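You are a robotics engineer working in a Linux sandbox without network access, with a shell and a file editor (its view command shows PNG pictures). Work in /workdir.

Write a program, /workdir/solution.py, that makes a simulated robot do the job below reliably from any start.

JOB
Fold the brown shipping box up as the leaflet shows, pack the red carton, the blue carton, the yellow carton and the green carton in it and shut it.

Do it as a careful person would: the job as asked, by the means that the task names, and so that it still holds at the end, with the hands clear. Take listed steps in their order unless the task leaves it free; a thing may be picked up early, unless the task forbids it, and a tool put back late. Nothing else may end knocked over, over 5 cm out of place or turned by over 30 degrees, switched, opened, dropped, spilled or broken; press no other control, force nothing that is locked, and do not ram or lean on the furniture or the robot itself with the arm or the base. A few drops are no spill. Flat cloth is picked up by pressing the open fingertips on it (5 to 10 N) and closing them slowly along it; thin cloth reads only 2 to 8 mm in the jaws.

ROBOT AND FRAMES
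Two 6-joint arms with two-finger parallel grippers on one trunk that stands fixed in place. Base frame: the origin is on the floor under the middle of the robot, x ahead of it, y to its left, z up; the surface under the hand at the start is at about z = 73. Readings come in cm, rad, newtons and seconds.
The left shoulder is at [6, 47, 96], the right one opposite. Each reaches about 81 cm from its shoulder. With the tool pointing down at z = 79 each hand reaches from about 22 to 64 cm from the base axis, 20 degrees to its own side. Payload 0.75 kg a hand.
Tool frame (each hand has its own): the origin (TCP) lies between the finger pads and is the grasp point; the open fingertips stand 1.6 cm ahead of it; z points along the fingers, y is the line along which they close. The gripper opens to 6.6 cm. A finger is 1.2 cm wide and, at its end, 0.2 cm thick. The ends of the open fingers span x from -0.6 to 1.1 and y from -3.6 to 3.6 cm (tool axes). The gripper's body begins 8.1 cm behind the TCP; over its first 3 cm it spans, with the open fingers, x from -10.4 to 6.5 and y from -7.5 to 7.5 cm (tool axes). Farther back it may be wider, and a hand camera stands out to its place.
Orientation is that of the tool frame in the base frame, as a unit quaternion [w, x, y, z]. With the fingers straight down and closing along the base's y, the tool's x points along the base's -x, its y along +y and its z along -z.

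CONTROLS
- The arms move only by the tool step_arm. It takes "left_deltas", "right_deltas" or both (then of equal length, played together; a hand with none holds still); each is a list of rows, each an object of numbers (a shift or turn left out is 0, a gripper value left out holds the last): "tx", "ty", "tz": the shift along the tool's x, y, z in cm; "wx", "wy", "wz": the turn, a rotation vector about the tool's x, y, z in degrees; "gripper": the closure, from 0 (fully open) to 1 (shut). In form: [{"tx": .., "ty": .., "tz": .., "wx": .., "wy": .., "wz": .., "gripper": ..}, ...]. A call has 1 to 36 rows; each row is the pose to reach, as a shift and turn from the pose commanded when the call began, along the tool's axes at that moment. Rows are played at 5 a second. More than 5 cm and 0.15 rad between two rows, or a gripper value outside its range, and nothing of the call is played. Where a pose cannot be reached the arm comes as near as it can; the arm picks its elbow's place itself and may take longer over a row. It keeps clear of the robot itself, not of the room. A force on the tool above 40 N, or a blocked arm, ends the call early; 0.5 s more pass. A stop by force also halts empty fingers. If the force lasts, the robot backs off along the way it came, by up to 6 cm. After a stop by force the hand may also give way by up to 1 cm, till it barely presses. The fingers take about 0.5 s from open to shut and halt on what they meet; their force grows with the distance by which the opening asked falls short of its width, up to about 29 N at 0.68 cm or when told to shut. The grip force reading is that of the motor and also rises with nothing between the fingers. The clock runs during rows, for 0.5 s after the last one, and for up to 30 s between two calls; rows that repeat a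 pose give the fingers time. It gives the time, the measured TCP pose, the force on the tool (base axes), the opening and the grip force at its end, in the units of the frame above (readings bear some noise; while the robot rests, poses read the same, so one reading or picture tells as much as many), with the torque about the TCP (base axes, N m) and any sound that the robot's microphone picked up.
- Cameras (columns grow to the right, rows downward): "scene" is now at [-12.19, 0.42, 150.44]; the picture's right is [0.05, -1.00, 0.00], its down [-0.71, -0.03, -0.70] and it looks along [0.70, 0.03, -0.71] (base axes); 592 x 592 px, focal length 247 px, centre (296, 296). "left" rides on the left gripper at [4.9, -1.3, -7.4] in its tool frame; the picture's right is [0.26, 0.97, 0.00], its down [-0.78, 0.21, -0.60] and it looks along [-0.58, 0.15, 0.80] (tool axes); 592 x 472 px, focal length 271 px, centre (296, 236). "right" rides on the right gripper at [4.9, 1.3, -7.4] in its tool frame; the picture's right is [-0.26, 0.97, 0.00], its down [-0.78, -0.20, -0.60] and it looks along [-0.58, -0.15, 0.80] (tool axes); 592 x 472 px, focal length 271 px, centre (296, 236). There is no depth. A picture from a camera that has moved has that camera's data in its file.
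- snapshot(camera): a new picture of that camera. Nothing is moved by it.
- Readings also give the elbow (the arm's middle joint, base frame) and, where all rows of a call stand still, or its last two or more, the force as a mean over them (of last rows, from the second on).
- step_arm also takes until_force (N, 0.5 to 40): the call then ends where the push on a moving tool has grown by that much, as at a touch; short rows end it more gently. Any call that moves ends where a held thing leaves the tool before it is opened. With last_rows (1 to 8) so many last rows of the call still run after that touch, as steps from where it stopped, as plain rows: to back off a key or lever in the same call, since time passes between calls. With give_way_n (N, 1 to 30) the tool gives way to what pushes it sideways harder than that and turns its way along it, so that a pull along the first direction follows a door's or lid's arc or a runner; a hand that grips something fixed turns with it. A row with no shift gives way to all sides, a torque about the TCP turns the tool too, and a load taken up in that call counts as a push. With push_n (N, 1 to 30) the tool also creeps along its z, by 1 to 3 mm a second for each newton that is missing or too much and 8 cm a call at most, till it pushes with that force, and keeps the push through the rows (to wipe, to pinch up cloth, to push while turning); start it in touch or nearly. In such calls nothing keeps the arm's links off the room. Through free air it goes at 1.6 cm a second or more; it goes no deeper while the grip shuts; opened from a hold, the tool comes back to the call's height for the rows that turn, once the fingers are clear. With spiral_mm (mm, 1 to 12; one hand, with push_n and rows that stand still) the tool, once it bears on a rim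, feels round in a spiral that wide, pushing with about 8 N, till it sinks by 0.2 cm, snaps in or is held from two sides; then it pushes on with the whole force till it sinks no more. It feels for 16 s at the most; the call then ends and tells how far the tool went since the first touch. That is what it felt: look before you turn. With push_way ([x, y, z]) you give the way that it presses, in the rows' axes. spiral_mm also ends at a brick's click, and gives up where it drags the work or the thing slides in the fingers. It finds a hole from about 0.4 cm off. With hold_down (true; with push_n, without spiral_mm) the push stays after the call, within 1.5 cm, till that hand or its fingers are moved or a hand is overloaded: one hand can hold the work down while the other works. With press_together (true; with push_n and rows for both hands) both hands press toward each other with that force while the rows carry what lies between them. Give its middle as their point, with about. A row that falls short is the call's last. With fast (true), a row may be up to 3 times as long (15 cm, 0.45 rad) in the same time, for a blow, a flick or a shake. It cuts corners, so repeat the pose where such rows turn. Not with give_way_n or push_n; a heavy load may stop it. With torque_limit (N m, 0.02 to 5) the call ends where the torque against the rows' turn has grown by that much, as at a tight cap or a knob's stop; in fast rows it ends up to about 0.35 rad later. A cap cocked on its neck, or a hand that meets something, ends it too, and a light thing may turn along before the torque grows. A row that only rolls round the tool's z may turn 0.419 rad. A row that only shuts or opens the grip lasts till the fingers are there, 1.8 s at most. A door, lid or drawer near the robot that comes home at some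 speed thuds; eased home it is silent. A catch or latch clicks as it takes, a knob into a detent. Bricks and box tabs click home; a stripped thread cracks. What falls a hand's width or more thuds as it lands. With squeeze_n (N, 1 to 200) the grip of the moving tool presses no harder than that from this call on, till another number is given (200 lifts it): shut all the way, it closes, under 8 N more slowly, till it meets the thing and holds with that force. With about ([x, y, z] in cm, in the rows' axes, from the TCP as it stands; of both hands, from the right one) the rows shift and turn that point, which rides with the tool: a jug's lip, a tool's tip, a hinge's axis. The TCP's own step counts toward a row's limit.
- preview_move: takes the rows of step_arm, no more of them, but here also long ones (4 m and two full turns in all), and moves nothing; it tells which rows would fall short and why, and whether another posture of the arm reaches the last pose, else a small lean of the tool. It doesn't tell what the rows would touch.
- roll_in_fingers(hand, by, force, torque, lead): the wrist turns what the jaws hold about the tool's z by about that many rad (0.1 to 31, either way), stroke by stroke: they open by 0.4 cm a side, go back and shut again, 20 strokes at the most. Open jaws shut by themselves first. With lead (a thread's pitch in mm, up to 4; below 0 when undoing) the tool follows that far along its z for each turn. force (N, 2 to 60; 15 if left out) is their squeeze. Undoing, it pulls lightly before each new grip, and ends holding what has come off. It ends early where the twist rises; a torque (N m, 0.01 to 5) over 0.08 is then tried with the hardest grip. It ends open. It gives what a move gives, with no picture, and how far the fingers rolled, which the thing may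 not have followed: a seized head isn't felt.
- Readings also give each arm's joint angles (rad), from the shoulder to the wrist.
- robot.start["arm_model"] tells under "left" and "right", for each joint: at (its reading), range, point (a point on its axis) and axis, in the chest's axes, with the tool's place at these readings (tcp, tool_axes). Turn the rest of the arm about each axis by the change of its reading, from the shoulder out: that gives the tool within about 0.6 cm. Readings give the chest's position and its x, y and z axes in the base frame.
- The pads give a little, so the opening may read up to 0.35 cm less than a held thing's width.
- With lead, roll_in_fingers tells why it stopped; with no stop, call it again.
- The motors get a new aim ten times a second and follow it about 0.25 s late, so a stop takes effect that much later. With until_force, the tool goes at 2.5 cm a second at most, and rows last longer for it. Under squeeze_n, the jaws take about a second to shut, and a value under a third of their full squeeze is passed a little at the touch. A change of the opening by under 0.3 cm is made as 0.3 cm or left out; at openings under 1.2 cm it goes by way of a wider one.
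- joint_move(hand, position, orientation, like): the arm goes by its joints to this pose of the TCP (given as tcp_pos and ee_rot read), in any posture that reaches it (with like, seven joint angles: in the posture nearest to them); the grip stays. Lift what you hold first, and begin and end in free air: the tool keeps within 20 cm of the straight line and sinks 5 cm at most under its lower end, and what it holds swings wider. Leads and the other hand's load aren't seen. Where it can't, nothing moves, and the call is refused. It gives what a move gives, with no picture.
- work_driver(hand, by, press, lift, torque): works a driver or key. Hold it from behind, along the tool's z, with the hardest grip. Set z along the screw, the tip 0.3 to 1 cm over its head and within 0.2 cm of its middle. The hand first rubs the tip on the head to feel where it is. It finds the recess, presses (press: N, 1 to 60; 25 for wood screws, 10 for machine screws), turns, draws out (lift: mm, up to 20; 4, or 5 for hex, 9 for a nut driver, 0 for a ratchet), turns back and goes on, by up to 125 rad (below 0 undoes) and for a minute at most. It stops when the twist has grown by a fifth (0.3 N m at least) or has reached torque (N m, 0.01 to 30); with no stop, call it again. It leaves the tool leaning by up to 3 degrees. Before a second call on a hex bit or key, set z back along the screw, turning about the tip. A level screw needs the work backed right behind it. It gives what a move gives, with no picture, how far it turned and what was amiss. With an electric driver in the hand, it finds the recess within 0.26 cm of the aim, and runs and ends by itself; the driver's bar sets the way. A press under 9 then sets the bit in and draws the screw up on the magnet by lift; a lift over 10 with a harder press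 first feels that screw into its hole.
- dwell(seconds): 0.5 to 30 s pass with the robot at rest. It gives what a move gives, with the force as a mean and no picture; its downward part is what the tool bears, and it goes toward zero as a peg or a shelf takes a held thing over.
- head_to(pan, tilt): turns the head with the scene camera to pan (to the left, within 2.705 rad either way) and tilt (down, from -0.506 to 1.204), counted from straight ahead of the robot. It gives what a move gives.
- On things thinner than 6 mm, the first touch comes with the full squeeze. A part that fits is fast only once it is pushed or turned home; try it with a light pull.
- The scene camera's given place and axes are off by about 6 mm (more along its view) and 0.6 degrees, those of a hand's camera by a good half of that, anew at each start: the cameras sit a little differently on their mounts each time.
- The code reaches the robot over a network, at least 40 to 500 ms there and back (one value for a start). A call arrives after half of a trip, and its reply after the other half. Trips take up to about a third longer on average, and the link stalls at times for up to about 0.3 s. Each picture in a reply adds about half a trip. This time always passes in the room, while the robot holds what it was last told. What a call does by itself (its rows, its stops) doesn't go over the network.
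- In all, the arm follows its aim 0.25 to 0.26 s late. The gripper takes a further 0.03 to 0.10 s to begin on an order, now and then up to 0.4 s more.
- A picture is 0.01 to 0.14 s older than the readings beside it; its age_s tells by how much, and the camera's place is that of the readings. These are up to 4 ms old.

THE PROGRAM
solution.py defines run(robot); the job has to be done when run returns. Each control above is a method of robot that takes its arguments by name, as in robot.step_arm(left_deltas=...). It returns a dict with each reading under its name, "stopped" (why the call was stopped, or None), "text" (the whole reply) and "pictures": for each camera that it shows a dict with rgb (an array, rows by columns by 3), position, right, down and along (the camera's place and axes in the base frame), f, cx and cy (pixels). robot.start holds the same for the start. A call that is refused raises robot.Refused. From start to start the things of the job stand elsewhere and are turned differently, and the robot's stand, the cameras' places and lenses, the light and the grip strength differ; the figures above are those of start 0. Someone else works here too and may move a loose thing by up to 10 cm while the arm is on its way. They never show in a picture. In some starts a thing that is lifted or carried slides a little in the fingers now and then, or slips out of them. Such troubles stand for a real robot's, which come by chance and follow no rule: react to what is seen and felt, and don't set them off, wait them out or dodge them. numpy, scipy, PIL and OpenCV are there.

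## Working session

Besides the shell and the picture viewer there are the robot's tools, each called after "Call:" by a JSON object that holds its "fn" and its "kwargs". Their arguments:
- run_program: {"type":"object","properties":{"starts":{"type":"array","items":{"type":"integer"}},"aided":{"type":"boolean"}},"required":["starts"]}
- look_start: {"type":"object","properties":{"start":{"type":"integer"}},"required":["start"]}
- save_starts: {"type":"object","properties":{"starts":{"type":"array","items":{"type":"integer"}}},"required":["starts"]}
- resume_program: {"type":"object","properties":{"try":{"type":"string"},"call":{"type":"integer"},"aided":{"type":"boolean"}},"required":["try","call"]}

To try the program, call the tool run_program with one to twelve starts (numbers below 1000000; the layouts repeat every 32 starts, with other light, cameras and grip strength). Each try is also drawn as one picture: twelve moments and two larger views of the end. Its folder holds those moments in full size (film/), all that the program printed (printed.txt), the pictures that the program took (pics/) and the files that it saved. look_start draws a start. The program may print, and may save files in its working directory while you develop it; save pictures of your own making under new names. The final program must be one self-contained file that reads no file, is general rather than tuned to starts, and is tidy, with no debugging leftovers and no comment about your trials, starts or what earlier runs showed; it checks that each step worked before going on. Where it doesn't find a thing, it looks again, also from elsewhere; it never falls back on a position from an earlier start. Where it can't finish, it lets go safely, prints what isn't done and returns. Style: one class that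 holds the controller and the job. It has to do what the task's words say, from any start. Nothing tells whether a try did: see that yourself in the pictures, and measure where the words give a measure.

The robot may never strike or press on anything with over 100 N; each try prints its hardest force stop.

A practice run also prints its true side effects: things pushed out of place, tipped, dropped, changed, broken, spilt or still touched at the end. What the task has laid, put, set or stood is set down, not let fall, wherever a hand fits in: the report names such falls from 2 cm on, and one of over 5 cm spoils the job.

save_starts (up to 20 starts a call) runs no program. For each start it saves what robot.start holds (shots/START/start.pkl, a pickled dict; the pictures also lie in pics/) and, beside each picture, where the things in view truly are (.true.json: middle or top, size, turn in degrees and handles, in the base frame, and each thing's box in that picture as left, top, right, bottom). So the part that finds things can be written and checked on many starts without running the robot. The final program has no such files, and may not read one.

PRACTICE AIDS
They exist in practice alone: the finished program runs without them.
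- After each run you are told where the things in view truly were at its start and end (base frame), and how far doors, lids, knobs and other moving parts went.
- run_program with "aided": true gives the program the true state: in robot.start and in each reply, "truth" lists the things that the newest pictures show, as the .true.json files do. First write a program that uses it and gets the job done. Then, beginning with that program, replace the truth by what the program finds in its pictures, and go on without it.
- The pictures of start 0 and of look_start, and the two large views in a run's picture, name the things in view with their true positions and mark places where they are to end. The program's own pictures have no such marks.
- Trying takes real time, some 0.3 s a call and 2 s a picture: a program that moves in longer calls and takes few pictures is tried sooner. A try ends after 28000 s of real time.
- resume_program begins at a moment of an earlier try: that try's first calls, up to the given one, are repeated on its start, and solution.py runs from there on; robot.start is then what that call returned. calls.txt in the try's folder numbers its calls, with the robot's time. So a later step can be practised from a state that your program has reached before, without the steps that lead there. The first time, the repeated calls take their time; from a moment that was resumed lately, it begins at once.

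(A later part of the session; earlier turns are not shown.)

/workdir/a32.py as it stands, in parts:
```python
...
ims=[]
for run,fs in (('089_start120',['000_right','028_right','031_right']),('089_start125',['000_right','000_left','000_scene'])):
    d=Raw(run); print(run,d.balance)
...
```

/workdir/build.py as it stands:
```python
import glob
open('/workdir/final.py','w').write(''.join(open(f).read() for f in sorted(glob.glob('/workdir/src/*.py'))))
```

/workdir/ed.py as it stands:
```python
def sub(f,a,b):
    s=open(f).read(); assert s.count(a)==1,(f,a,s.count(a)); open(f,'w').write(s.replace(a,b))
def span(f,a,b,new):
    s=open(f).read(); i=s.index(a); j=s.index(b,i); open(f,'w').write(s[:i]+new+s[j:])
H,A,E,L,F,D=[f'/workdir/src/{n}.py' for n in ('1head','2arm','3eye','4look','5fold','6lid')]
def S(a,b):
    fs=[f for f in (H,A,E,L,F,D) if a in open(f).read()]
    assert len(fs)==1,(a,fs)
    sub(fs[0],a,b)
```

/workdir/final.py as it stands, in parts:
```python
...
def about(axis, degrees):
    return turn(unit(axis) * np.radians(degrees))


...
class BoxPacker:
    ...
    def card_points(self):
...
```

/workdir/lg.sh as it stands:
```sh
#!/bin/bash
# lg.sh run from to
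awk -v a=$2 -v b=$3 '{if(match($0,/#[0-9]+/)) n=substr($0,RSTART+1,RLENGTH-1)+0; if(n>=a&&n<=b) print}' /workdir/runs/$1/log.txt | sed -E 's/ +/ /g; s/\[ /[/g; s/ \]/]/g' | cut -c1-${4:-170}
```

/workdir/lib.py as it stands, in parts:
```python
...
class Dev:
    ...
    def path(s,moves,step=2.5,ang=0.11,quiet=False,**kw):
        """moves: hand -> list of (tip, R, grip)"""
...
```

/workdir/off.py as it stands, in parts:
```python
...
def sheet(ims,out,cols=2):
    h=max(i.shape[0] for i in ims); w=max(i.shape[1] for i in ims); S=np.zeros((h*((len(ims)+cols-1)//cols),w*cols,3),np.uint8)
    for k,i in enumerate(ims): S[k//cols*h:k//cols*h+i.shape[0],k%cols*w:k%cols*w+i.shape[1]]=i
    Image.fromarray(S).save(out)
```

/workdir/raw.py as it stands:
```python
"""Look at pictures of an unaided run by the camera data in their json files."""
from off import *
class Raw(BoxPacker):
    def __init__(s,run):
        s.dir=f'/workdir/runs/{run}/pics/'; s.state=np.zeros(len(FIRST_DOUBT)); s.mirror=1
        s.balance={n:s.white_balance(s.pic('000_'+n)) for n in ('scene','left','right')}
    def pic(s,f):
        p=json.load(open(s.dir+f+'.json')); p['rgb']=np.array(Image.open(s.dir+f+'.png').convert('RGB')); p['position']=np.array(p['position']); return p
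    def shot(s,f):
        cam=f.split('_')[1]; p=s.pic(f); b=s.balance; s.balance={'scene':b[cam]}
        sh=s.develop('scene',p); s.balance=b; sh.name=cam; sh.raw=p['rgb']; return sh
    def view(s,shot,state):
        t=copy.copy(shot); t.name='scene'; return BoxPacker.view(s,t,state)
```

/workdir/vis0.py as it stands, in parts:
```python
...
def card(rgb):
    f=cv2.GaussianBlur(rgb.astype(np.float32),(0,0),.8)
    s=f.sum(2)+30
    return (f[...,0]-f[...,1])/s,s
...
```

View /workdir/v.png

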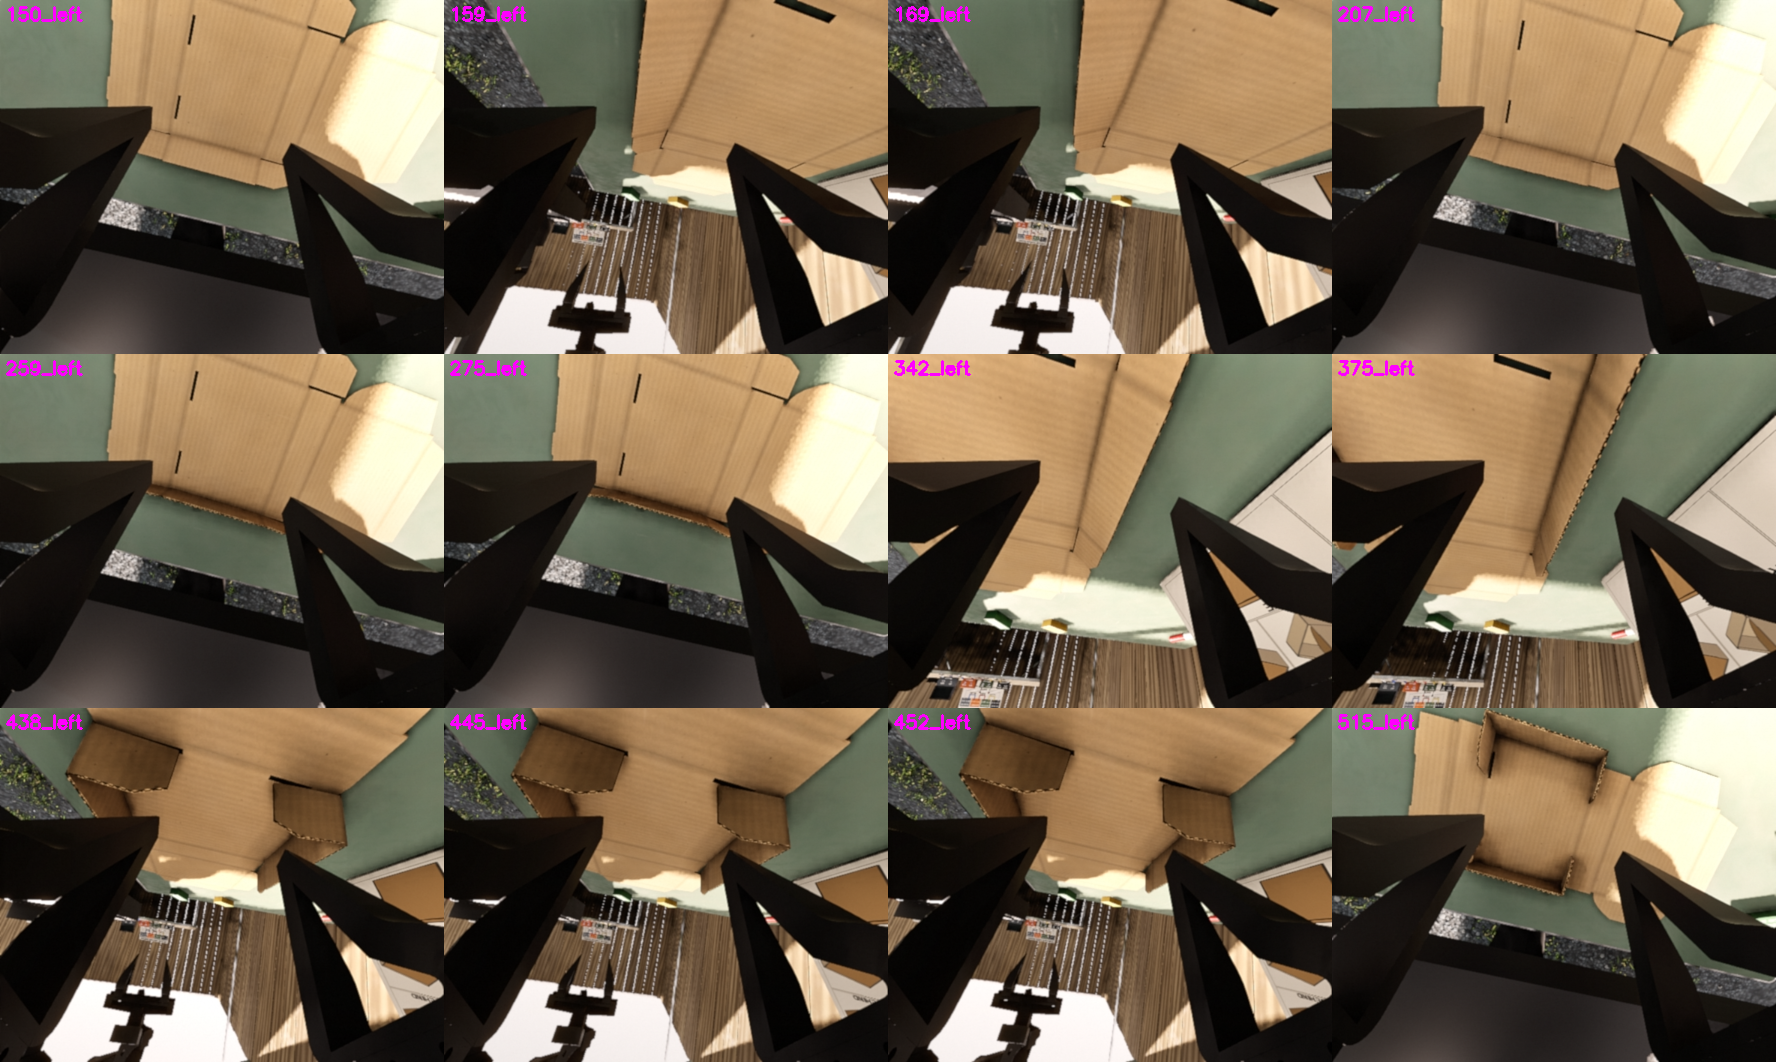

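```bash
cd /workdir; cat > a34.py <<'EOF'
from raw import *
ims=[]
for run,fs in (('089_start125',['150_left','159_left','342_left','438_left','515_left']),('089_start92',[])):
    d=Raw(run)
    for f in fs:
        sh=d.shot(f); c=np.repeat(((sh.card[...,None]+1.3)*98).astype(np.uint8),3,2); c[(sh.card>.6)&(sh.rgb.sum(2)>660)]=255,120,120
        ims+= [cv2.resize(sh.raw,(444,354)),cv2.resize(c,(444,354))]
d=Raw('089_start125')
for f,pts in (('150_left',[(570,200),(560,260),(520,150),(575,30)]),('342_left',[(170,335),(200,320),(200,345),(280,335)]),('515_left',[(560,100),(560,250),(480,130)])):
    sh=d.shot(f)
    for x,y in pts: print(f,sh.raw[y,x],sh.rgb[y,x].round(),round(float(sh.card[y,x]),2))
sheet(ims,'v.png',4)
EOF
python3 a34.py
```

```text
150_left [237 235 212] [235. 235. 217.] 0.58
150_left [237 235 215] [236. 236. 219.] 0.62
150_left [255 255 227] [255. 255. 229.] 0.82
150_left [255 254 231] [255. 254. 234.] 0.73
342_left [249 246 226] [249. 246. 229.] 1.03
342_left [255 255 227] [255. 255. 230.] 0.78
342_left [248 244 224] [247. 244. 227.] 1.05
342_left [247 245 221] [246. 245. 224.] 1.0
515_left [252 251 225] [253. 251. 228.] 0.97
515_left [238 235 213] [232. 232. 214.] 0.59
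515_left [255 255 225] [255. 255. 228.] 0.88
```

View /workdir/v.png

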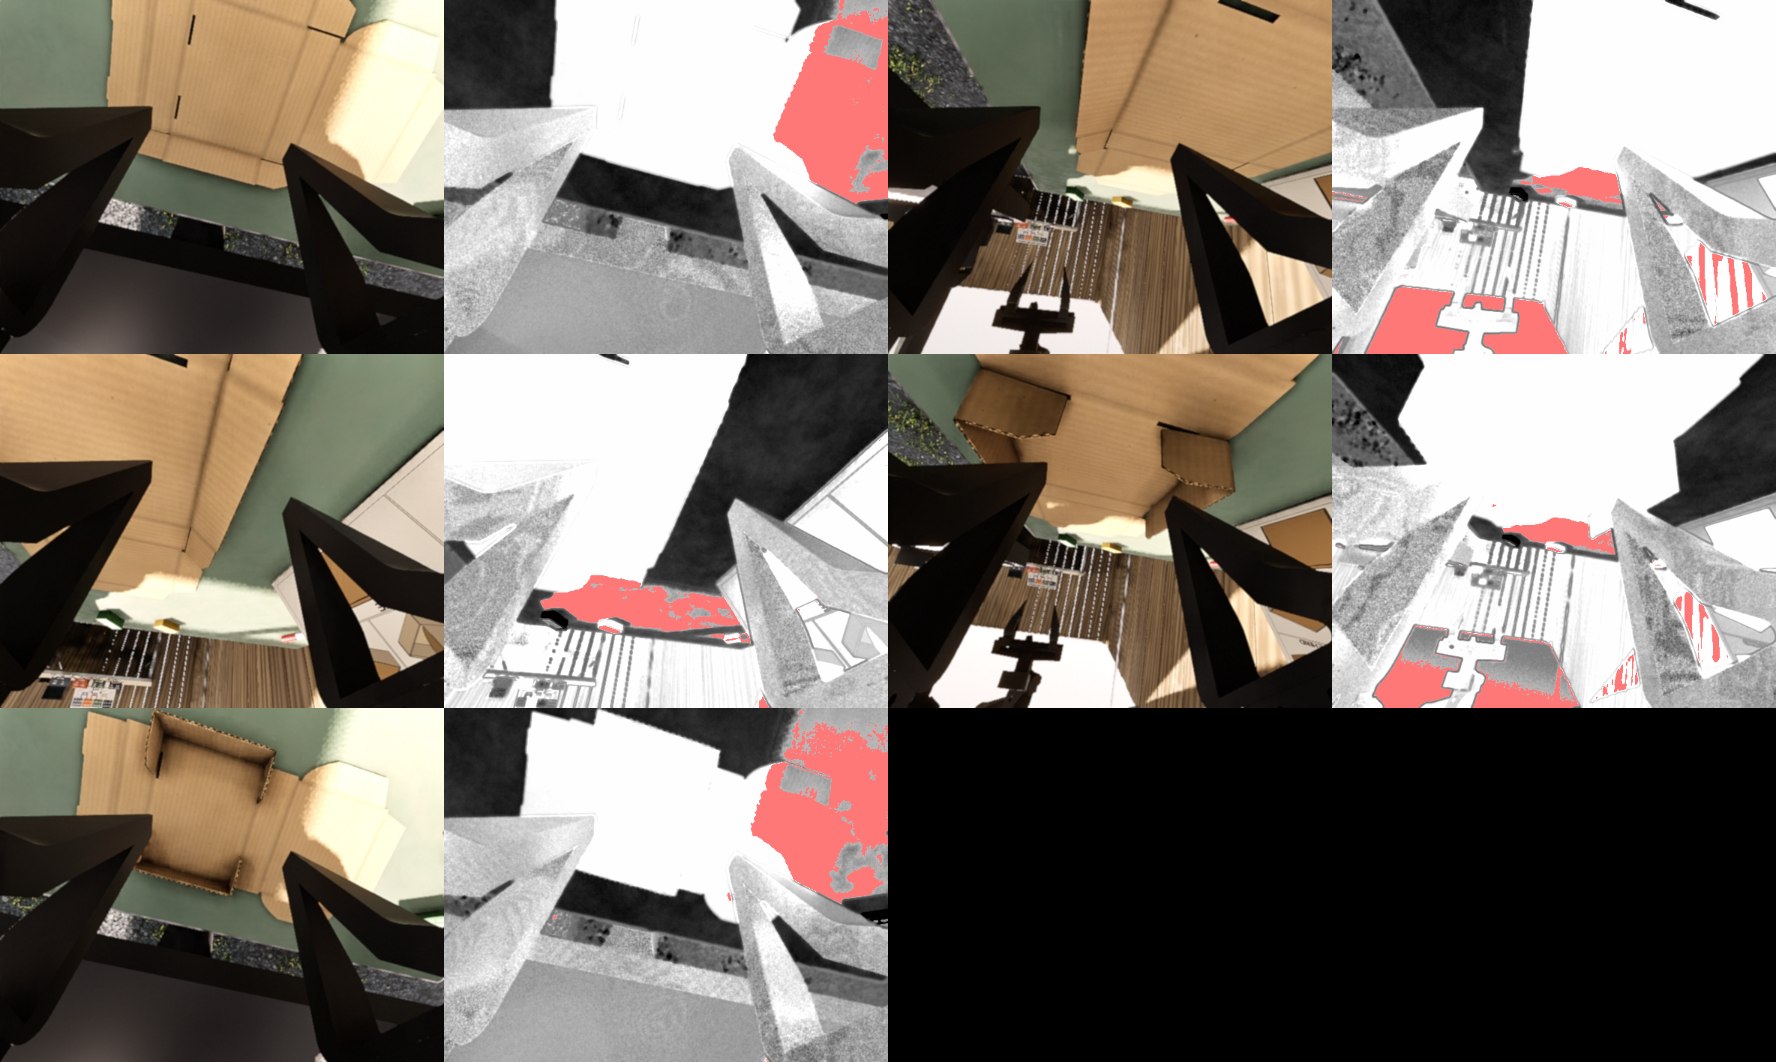

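```bash
cd /workdir; cat > /tmp/e.py <<'EOF'
import sys; sys.path.insert(0,'/workdir')
from ed import *
S('''        alike = abs(rgb[:, 0] - rgb[:, 1]).max(1) < 0.15 * rgb[:, 0, 0]
''','''        alike = (abs(rgb[:, 0] - rgb[:, 1]).max(1) < 0.15 * rgb[:, 0, 0]) & ~is_burnt_out(rgb).any(1)
''')
S('''def mirrored(outline):''','''def is_burnt_out(rgb):
    """Where sunlight leaves card and table the same pale colour."""
    return (rgb.sum(-1) > 660) & (rgb[..., 0] - rgb[..., 1] < 10)


def mirrored(outline):''')
S('''            return np.mean((card < -0.4) | (card < 0.4) & (rgb.sum(2) > 660))
''','''            return np.mean((card < -0.4) | is_burnt_out(rgb))
''')
S('''            return np.linalg.norm(place - here[:2]) + 200 * (1 - bare) + 20 * max(0, 12 - crowd)
''','''            to_card = np.linalg.norm(blank - place, axis=1).min()
            return np.linalg.norm(place - here[:2]) + 200 * (1 - bare) + 20 * max(0, 12 - crowd, 6 - to_card)
''')
S('''        ring = np.array([radius * about(Z, angle)[:, 0] for radius in (2, 5, 7) for angle in range(0, 360, 30)])
''','''        ring = np.array([radius * about(Z, angle)[:, 0] for radius in (2, 5, 7) for angle in range(0, 360, 30)])
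        blank = self.card_points()[:, :2]
''')
EOF
python3 /tmp/e.py && python3 build.py; grep -n "def \|out\[" wrap.py | head -40; ./lg.sh 083_start33 150 185 230 | head -60
```

```text
8:def tname(name,m):
14:    def __init__(s,robot,d): s.robot=robot; s.d=d; s.start=robot.start; s.Refused=robot.Refused
15:    def __getattr__(s,name):
17:        def call(**k):
23:    def __init__(s,robot,src=None):
32:    def say(s,*a): print(*a); print(*a,file=s.file)
33:    def note(s,*a): print(' '*s.depth+' '.join(map(str,a)),file=s.file)
34:    def mark(s):
37:    def take(s,r):
40:    def tplace(s):
42:    def tangle(s,k): return s.truth.get(tname(k,s.mirror),{}).get('now',np.nan)
43:    def tstr(s):
46:    def estr(s):
49:    def after(s,name,k,r):
51:        s.out[s.n]=dict(time=r['time'] if 'time' in r else np.nan,name=name,truth=s.newest,reading={a:b for a,b in r.items() if a not in('pictures','truth','text')},
63:    def play(s,*a,**k): s.mark(); return BoxPacker.play(s,*a,**k)
64:    def snap(s,*a): s.mark(); return BoxPacker.snap(s,*a)
65:    def wait(s,*a): s.mark(); return BoxPacker.wait(s,*a)
66:    def match_box(s,shot,state):
68:    def accept(s,f): BoxPacker.accept(s,f); s.note('  ->',s.estr())
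69:    def choose(s,hand,way,options,enough=.2,neighbour=None):
73:    def spot_carton(s,shot,name):
77:    def until(s,aim,done,step,*a,**k):
78:        def step2():
84:    def calibrate(s):
86:    def stages(s):
87:        def staged(k,name,f):
88:            def g():
94:    def save(s): s.mark(); pickle.dump(dict(marks=s.marks,out=s.out),open('marks.pkl','wb'))
95:def trace(name):
97:    def traced(s,*a,**k):
104:def run(robot,src=None,stop=None,do=None,budget=3000,troubles=99):
 #150 L36 [8.88 -5.1 1.29] e[0.27 -0.09 -0.07] F[8. -3. 18.] w3.5/0 | [42.6 3. 182.] t0 nW=98
 #151 L4 [8.6 -5.16 0.89] e[-0. -0.15 -0.47] F[11. -4. 18.] w2.1/0 | [42.7 3. 182.] t0 nW=114
 #152 L12 [8.16 -5.19 0.44] e[0.08 -0.19 -0.44] F[6. -3. 12.] w0.7/1 | [42.9 3. 182.] t0 nW=132
 #153 L23 [11.97 -4.96 7.34] e[0.11 0.04 -0.19] F[0. -2. -4.] w6.6/0 | [42.6 3.2 182.] t0 nW=73
> survey left near wall
 #154 L13 [2.04 0.41 24.13] e[0.09 0.02 0.08] F[5. -10. -3.] w6.6/0 | [42.6 3.2 182.] t0 nW=73
 #155 snap left | [42.6 3.2 182.] t0 nW=73
 fit left 170/0 d[0.39 -0.02 1.08] dq0.00
 -> err [-0.01 0.04 -0.29] 
 fit left 172/0 d[0.01 0.01 -0.02] dq0.00
 -> err [0. 0.05 -0.31] 
@@ 155 raising the near wall | err [0. 0.05 -0.31] 
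> bite left near wall -5 4.78 154
 > approach left
 option (24, 32) 0.27
 #156 L13 [8.57 -4.98 8.39] e[0.1 0.02 -0.17] F[-5. 6. -2.] w6.6/0 | [42.6 3.2 182.] t0 nW=73
 #157 snap left | [42.6 3.2 182.] t0 nW=73
 fit left 155/0 d[-0.05 0.09 -0.06] dq0.03
 -> err [-0.05 0.14 -0.37] 
 #158 L7 [8.55 -5.18 1.09] e[0.07 -0.18 -0.07] F[2. -3. 2.] w6.6/0 | [42.6 3.2 182.] t0 nW=73
 #159 L5 [8.66 -5.28 0.18] e[0.18 -0.28 -0.38] F[1. -3. 19.] w6.6/0 | [42.7 3.1 182.] t0 nW=73
 #160 L3 [7.95 -5.36 0.14] e[-0.04 -0.36 -0.41] F[4. -1. 11.] w5.0/0 | [42.6 3.1 182.] t0 nW=77
 #161 L29 [6.59 -5.23 1.04] e[-0.07 -0.23 -0.45] F[11. -5. 17.] w3.2/0 | [42.8 3.1 182.] t0 nW=128
 #162 L15 [6.32 -5.08 0.95] e[0.29 -0.08 -0.15] F[7. -4. 13.] w1.8/4 | [43.3 3. 182.] t0 nW=144 nfe=-18 nbe=-19
 #163 L20 [9.44 -5.05 7.28] e[0.16 -0.04 -0.24] F[1. -1. -4.] w6.6/0 | [43.7 2.9 182.] t0 nW=82 nfe=-5 nbe=-5
> survey left near wall
 #164 L13 [1.97 0.37 24.07] e[0.02 -0.02 0.03] F[5. -10. -4.] w6.6/0 | [43.7 2.9 182.] t0 nW=82 nfe=-5 nbe=-5
 #165 snap left | [43.7 2.9 182.] t0 nW=82 nfe=-5 nbe=-5
 fit left 174/0 d[1.08 -0.28 -0.24] dq0.01
 -> err [-0.07 0.16 -0.61] nfe=0/-5 nbe=-1/-5
 fit left 170/0 d[0.03 0.01 -0.04] dq0.00
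 -> err [-0.05 0.16 -0.64] nfe=-0/-5 nbe=-2/-5
@@ 165 raising the near wall | err [-0.05 0.16 -0.64] nfe=-0/-5 nbe=-2/-5
> bite left near wall -5 4.78 154
 > approach left
 option (24, 32) 0.22
 #166 L13 [7.61 -5.1 8.77] e[-0.07 -0.1 -0.24] F[-5. 6. -2.] w6.6/0 | [43.7 2.9 182.] t0 nW=82 nfe=-5 nbe=-5
 #167 snap left | [43.7 2.9 182.] t0 nW=82 nfe=-5 nbe=-5
 fit left 146/0 d[0.05 0.13 -0.19] dq0.04
 -> err [0. 0.29 -0.84] nfe=-1/-5 nbe=-2/-5
 #168 L7 [7.6 -5.13 1.62] e[-0.08 -0.13 0.01] F[1. -1. 1.] w6.6/0 | [43.7 2.9 182.] t0 nW=82 nfe=-5 nbe=-5
 #169 L5 [7.69 -5.23 0.61] e[0.01 -0.23 -0.39] F[0. -2. 15.] w6.6/0 | [43.7 2.9 182.] t0 nW=82 nfe=-5 nbe=-5
 #170 L3 [7.34 -5.29 0.59] e[-0.17 -0.28 -0.39] F[3. 0. 11.] w5.8/0 | [43.7 2.9 182.] t0 nW=86 nfe=-5 nbe=-5
 #171 L24 [6.25 -5.19 1.37] e[-0.04 -0.18 -0.35] F[12. -7. 18.] w4.4/0 | [43.8 2.9 182.] t0 nW=121 nfe=-5 nbe=-5
 #172 L18 [5.73 -5.18 0.83] e[0.26 -0.18 -0.37] F[10. -6. 13.] w2.1/4 | [44.3 2.8 181.] t0 nW=149 nfe=-34 nbe=-34
 #173 L20 [8.63 -4.99 7.41] e[0.08 0.02 -0.11] F[-1. 1. -3.] w6.6/0 | [44.9 2.6 180.] t0 nW=86 nfe=-12 nbe=-12
> survey left near wall
 #174 L13 [2.04 0.28 24.01] e[0.09 -0.1 -0.04] F[6. -11. -2.] w6.6/0 | [44.9 2.6 180.] t0 nW=86 nfe=-12 nbe=-12
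 #175 snap left | [44.9 2.6 180.] t0 nW=86 nfe=-12 nbe=-12
 fit left 173/0 d[1.17 -0.39 -1.1] dq0.01
 -> err [-0.03 0.2 0.07] nfe=-1/-12 nbe=-2/-12
 fit left 173/0 d[0.02 0. -0.02] dq0.00
 -> err [-0.01 0.2 0.04] nfe=-1/-12 nbe=-3/-12
@@ 175 raising the far wall | err [-0.01 0.2 0.04] nfe=-1/-12 nbe=-3/-12
> start_far_wall
 @@ 175 moving the box | err [-0.01 0.2 0.04] nfe=-1/-12 nbe=-3/-12
 > let_go left right
 #176 L12 [14.7 -30.3 19.1] e[-0.17 -0.09 0.1] F[-6. 4. 0.] w6.6/0 | [44.9 2.6 180.] t0 nW=86 nfe=-12 nbe=-12
 > carry [39. 6.5 180.]
 > grip_wall right [9.35 3. 0.15] [0. 1. 0.]
```

```bash
cd /workdir; python3 build.py; awk 'length>120' final.py | wc -l; wc -l final.py; diff final.py final_089.py; cmp solution.py final_089.py && echo same
```

```text
0
1794 final.py
157,161d156
< def is_burnt_out(rgb):
<     """Where sunlight leaves card and table the same pale colour."""
<     return (rgb.sum(-1) > 660) & (rgb[..., 0] - rgb[..., 1] < 10)
< 
< 
568c563
<         """Gains that give the table, the least red of the large surfaces in view, its usual green."""
---
>         """Gains that give the table its usual green."""
575,580c570,571
<         colours = colours[abs(colours.sum(1) - 350) < 200]
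<         tints = colours / np.maximum(colours[:, 1:2], 1)
<         tints = tints[(abs(tints[:, 0] - 0.87) < 0.27) & (tints[:, 0] * tints[:, 2] < 0.88)]
<         if len(tints) < 50:
<             return np.ones(3)
<         return TABLE_COLOUR / np.median(tints[tints[:, 0] < 1.16 * np.percentile(tints[:, 0], 15)], 0)
---
>         colours = colours[(abs(colours.sum(1) - 360) < 180) & (colours[:, 0] < 0.97 * colours[:, 1])]
>         return TABLE_COLOUR / np.median(colours / colours[:, 1:2], 0) if len(colours) > 50 else np.ones(3)
706c697
<         alike = (abs(rgb[:, 0] - rgb[:, 1]).max(1) < 0.15 * rgb[:, 0, 0]) & ~is_burnt_out(rgb).any(1)
---
>         alike = abs(rgb[:, 0] - rgb[:, 1]).max(1) < 0.15 * rgb[:, 0, 0]
1583d1573
<         blank = self.card_points()[:, :2]
1588c1578
<             return np.mean((card < -0.4) | is_burnt_out(rgb))
---
>             return np.mean((card < -0.4) | (card < 0.4) & (rgb.sum(2) > 660))
1593,1594c1583
<             to_card = np.linalg.norm(blank - place, axis=1).min()
<             return np.linalg.norm(place - here[:2]) + 200 * (1 - bare) + 20 * max(0, 12 - crowd, 6 - to_card)
---
>             return np.linalg.norm(place - here[:2]) + 200 * (1 - bare) + 20 * max(0, 12 - crowd)
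same
```

```bash
cd /workdir; cat dry2.py
```

```text
import pickle,json,sys,time,numpy as np,traceback
from final import *
import final
np.set_printoptions(precision=2,suppress=True,linewidth=190)
class Fake:
    class Refused(Exception): pass
    def __init__(s,n):
        s.start=pickle.load(open(f'/workdir/shots/{n}/start.pkl','rb')); s.r=dict(s.start); s.n=0; s.rows=0
        s.truth={t['name']:t for t in json.load(open(f'/workdir/shots/{n}/pics/000_scene.true.json'))['things']}
    def step_arm(s,**k):
        s.n+=1; d=s.d; L=set()
        for h in HANDS:
            rows=k.get(h+'_deltas')
            if not rows: continue
            L.add(len(rows)); assert len(rows)<=36
            p0,R0=d.sent[h]; lp,lR=p0,R0
            for r in rows:
                p=p0+R0@[r['tx'],r['ty'],r['tz']]; R=R0@turn(np.radians([r['wx'],r['wy'],r['wz']]))
                if max(np.linalg.norm(p-lp)/5,np.linalg.norm(spin(lR,R))/.15)>(3 if k.get('fast') else 1): print('ROW TOO LONG',np.linalg.norm(p-lp),np.linalg.norm(spin(lR,R)),[f.name for f in traceback.extract_stack()[-7:]])
                lp,lR=p,R
            q=np.zeros(7); q[JOINTS]=d.aim[h]; s.r=dict(s.r); s.r[h+'_joint angles']=q
            s.r[h+'_gripper_width']=max(s.held,JAW*(1-r['gripper']))
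        assert len(L)==1,L
        s.rows+=L.pop(); s.r['stopped']=None; s.r['text']='heard: click'; s.r['left_finger_force']=s.r['right_finger_force']=9
        return s.r
    held=0
    def dwell(s,seconds): return s.r
    def joint_move(s,**k): return s.r
class Dry(BoxPacker):
    log=None; cartonly=False; thresh=.1
    def __init__(s,n,seed,amp=1):
        r=Fake(n); r.d=s; BoxPacker.__init__(s,r); s.rng=np.random.default_rng(seed); s.log=[]
        s.state[:12]=s.rng.uniform(-1,1,12)*np.radians([1.5,1,1.2,5,3,5]*2)*amp
        s.tc={k:np.array([*r.truth[k+' carton']['centre'][:2],r.truth[k+' carton']['yaw']]) for k in CARTONS}
    def snap(s,name): s.robot.n+=1; return SimpleNamespace(name=name)
    def develop(s,*a): return None
    def match_fingers(s,sh): pass
    def match_box(s,sh,st): return SimpleNamespace(state=st,spread=s.spread,support=100,conflict=0)
    def search(s,sh,st,*a): return 1,st.copy()
    def scan(s,sh,st,n): return st
    def is_sound(s,f): return True
    def find_blank(s,sh):
        b=s.robot.truth['brown shipping box']; yaw=b['yaw']%360; s.mirror=1 if 90<yaw<270 else -1
        s.state[PLACE]=b['centre'][0],s.mirror*b['centre'][1],yaw if s.mirror>0 else (180-yaw)%360
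        s.fore,s.rear=HANDS[::s.mirror]; return True
    def expect(s,name,a,d=6):
        if name.endswith('wall') and a>80: a=87
        if name=='lid' and a>80: a=91
        BoxPacker.expect(s,name,a,d)
    def note_cartons(s,sh,names,least=0):
        if len(names)==1 and getattr(s,'looks',1)%2==0: s.cartons[s.now]=np.array(s.goal)
        for k in names:
            if k not in s.cartons: s.cartons[k]=s.tc[k]
        return set(names)
    def sample(s,im,px,*a): return -np.ones((len(px),1)+((3,) if im==3 else ()))
    def view(s,*a): return SimpleNamespace(project=lambda p:p[:,:2])
    def roll_front(s):
        s.robot.held=.9
        try: return BoxPacker.roll_front(s)
        finally: s.robot.held=0
    def move_carton(s,name,*a,**k):
        s.robot.held=CARTONS[name][1]-.1
        try: s.now=name; return BoxPacker.move_carton(s,name,*a,**k)
        finally: s.robot.held=0
    def snap(s,name): s.robot.n+=1; return SimpleNamespace(name=name,card=None,rgb=3)
    def choose(s,hand,way,options,enough=.2,neighbour=None):
        who='>'.join(f.name for f in traceback.extract_stack()[-5:-1] if f.name not in('approach','step','until','<lambda>'))
        try: o=BoxPacker.choose(s,hand,way,options,enough,neighbour)
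        except RuntimeError:
            print('  NO ROOM',who,hand,[round(s.room(hand,way(o),neighbour),2) for o in options][:12]); raise
        if 'move_carton' in who:
            s.goal=s.to_base(way(o)[-1]).tip[:2].tolist()+[o[1]]; s.looks=getattr(s,'looks',0)+1
            if s.looks%2==0 and s.cartonly: print('    ',s.now,s.cartons[s.now],'->',np.array(s.goal),o[0],round(s.room(hand,way(o)),2),options.index(o))
        r=s.room(hand,way(o),neighbour); s.log.append((who,r))
        if r<s.thresh: print('  ',who,hand,o if not isinstance(o,Pose) else '',round(r,2))
        return o
if __name__=='__main__':
    for n in map(int,sys.argv[2:]):
        d=Dry(n,n); d.thresh=float(sys.argv[1]); t=time.time()
        if d.thresh<0:
            d.cartonly=True; d.find_blank(None); d.let_go(*HANDS)
            try:
                d.make_room(); d.state[PLACE]=PACK_SPOT
                for k in CREASES: d.expect(k,0 if k in('back','lid') else 88)
                d.pack()
            except RuntimeError as e: print('FAIL',e)
        else: d.work()
        pass; print(n,'calls',d.robot.n,'rows',d.robot.rows,f'{time.time()-t:.0f}s',d.state[:12]*57.3)
```

```bash
cd /workdir; timeout 500 python3 dry2.py 0.03 3 13 28 1 15 7 2>&1 | tail -40
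```

```text
The box is folded, packed and shut.
3 calls 570 rows 4345 25s [0. 0. 0. 0. 0. 0. 0. 0. 0. 0. 0. 0.]
The box is folded, packed and shut.
13 calls 540 rows 4238 19s [0. 0. 0. 0. 0. 0. 0. 0. 0. 0. 0. 0.]
The box is folded, packed and shut.
28 calls 570 rows 4367 27s [0. 0. 0. 0. 0. 0. 0. 0. 0. 0. 0. 0.]
The box is folded, packed and shut.
1 calls 556 rows 4327 21s [0. 0. 0. 0. 0. 0. 0. 0. 0. 0. 0. 0.]
The box is folded, packed and shut.
15 calls 553 rows 4301 21s [0. 0. 0. 0. 0. 0. 0. 0. 0. 0. 0. 0.]
The box is folded, packed and shut.
7 calls 538 rows 4306 23s [0. 0. 0. 0. 0. 0. 0. 0. 0. 0. 0. 0.]
```

```bash
cd /workdir; python3 ends.py 089; cat ends.py
```

```text
import sys,glob,os
from off import *
ims=[]
for r in sorted(glob.glob(f'runs/{sys.argv[1]}_start*')):
    fs=sorted(glob.glob(r+'/pics/*.png'),key=lambda f:int(os.path.basename(f).split('_')[0]))
    hand=[f for f in fs if 'scene' not in f][-1]
    im=np.array(Image.open(hand).convert('RGB'))[:340,90:500].copy(); cv2.putText(im,r.split('start')[1],(5,24),0,.9,(255,0,255),2); ims.append(im)
sheet(ims,'v.png',4)
```

View /workdir/v.png

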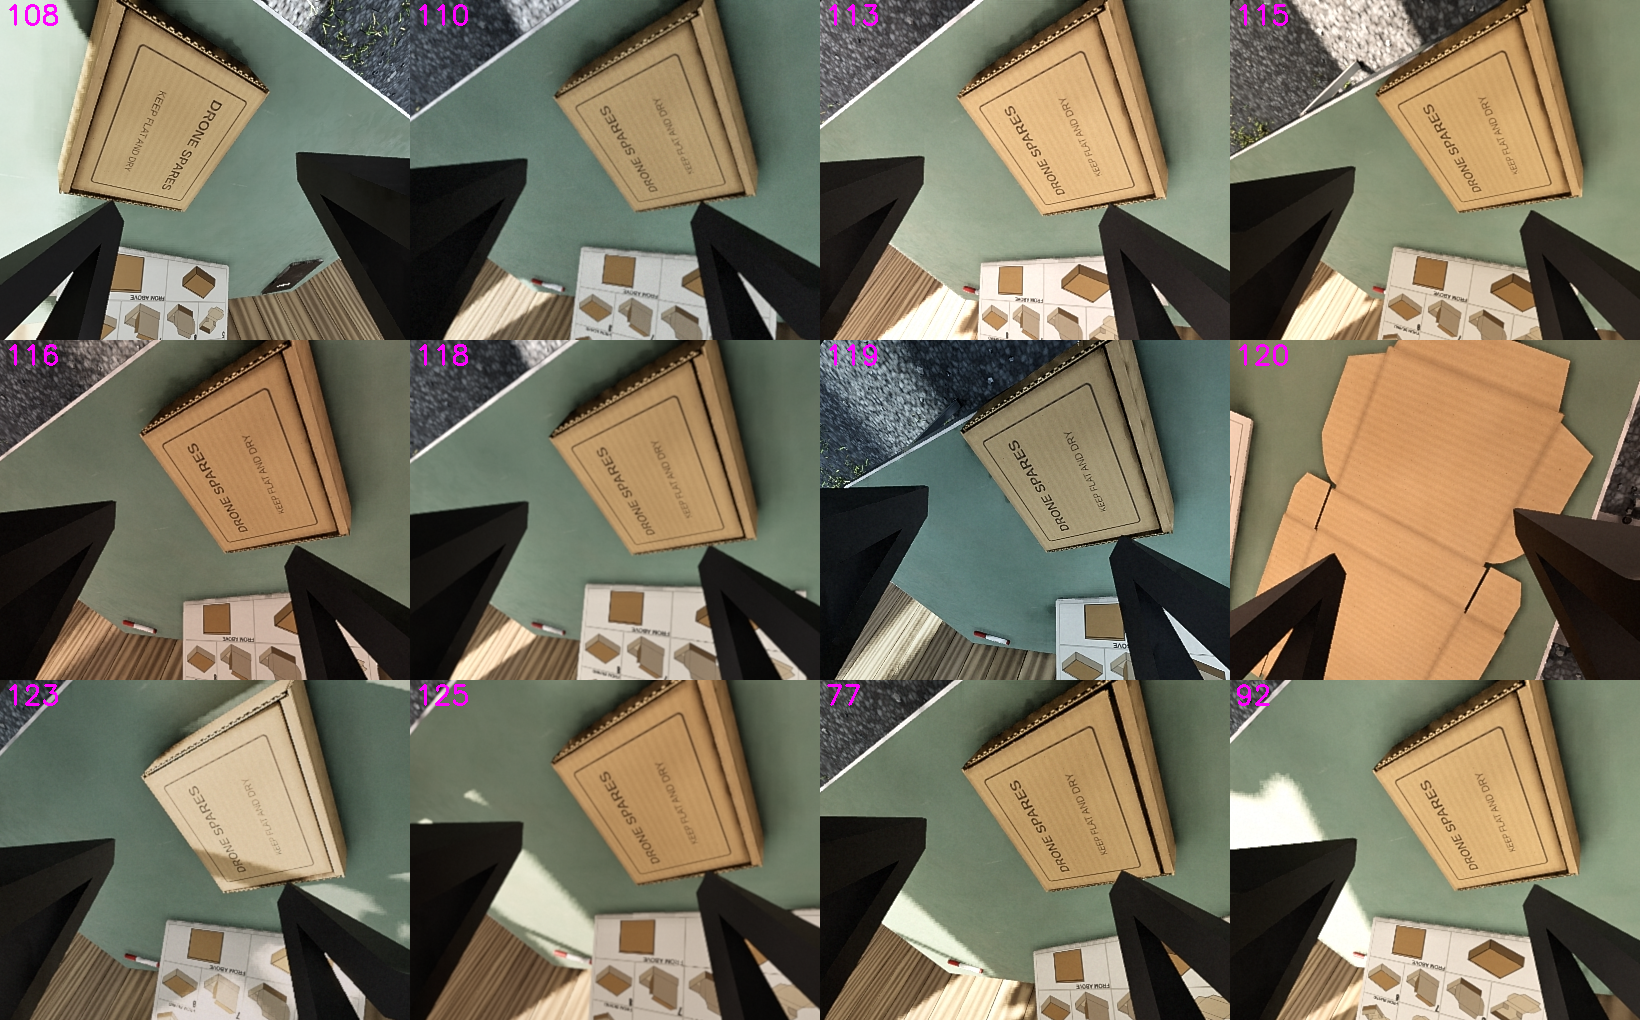

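```bash
cd /workdir; cp final.py solution.py; cp final.py final_090.py; python3 -c "import solution"
```

```text
(no output)
```

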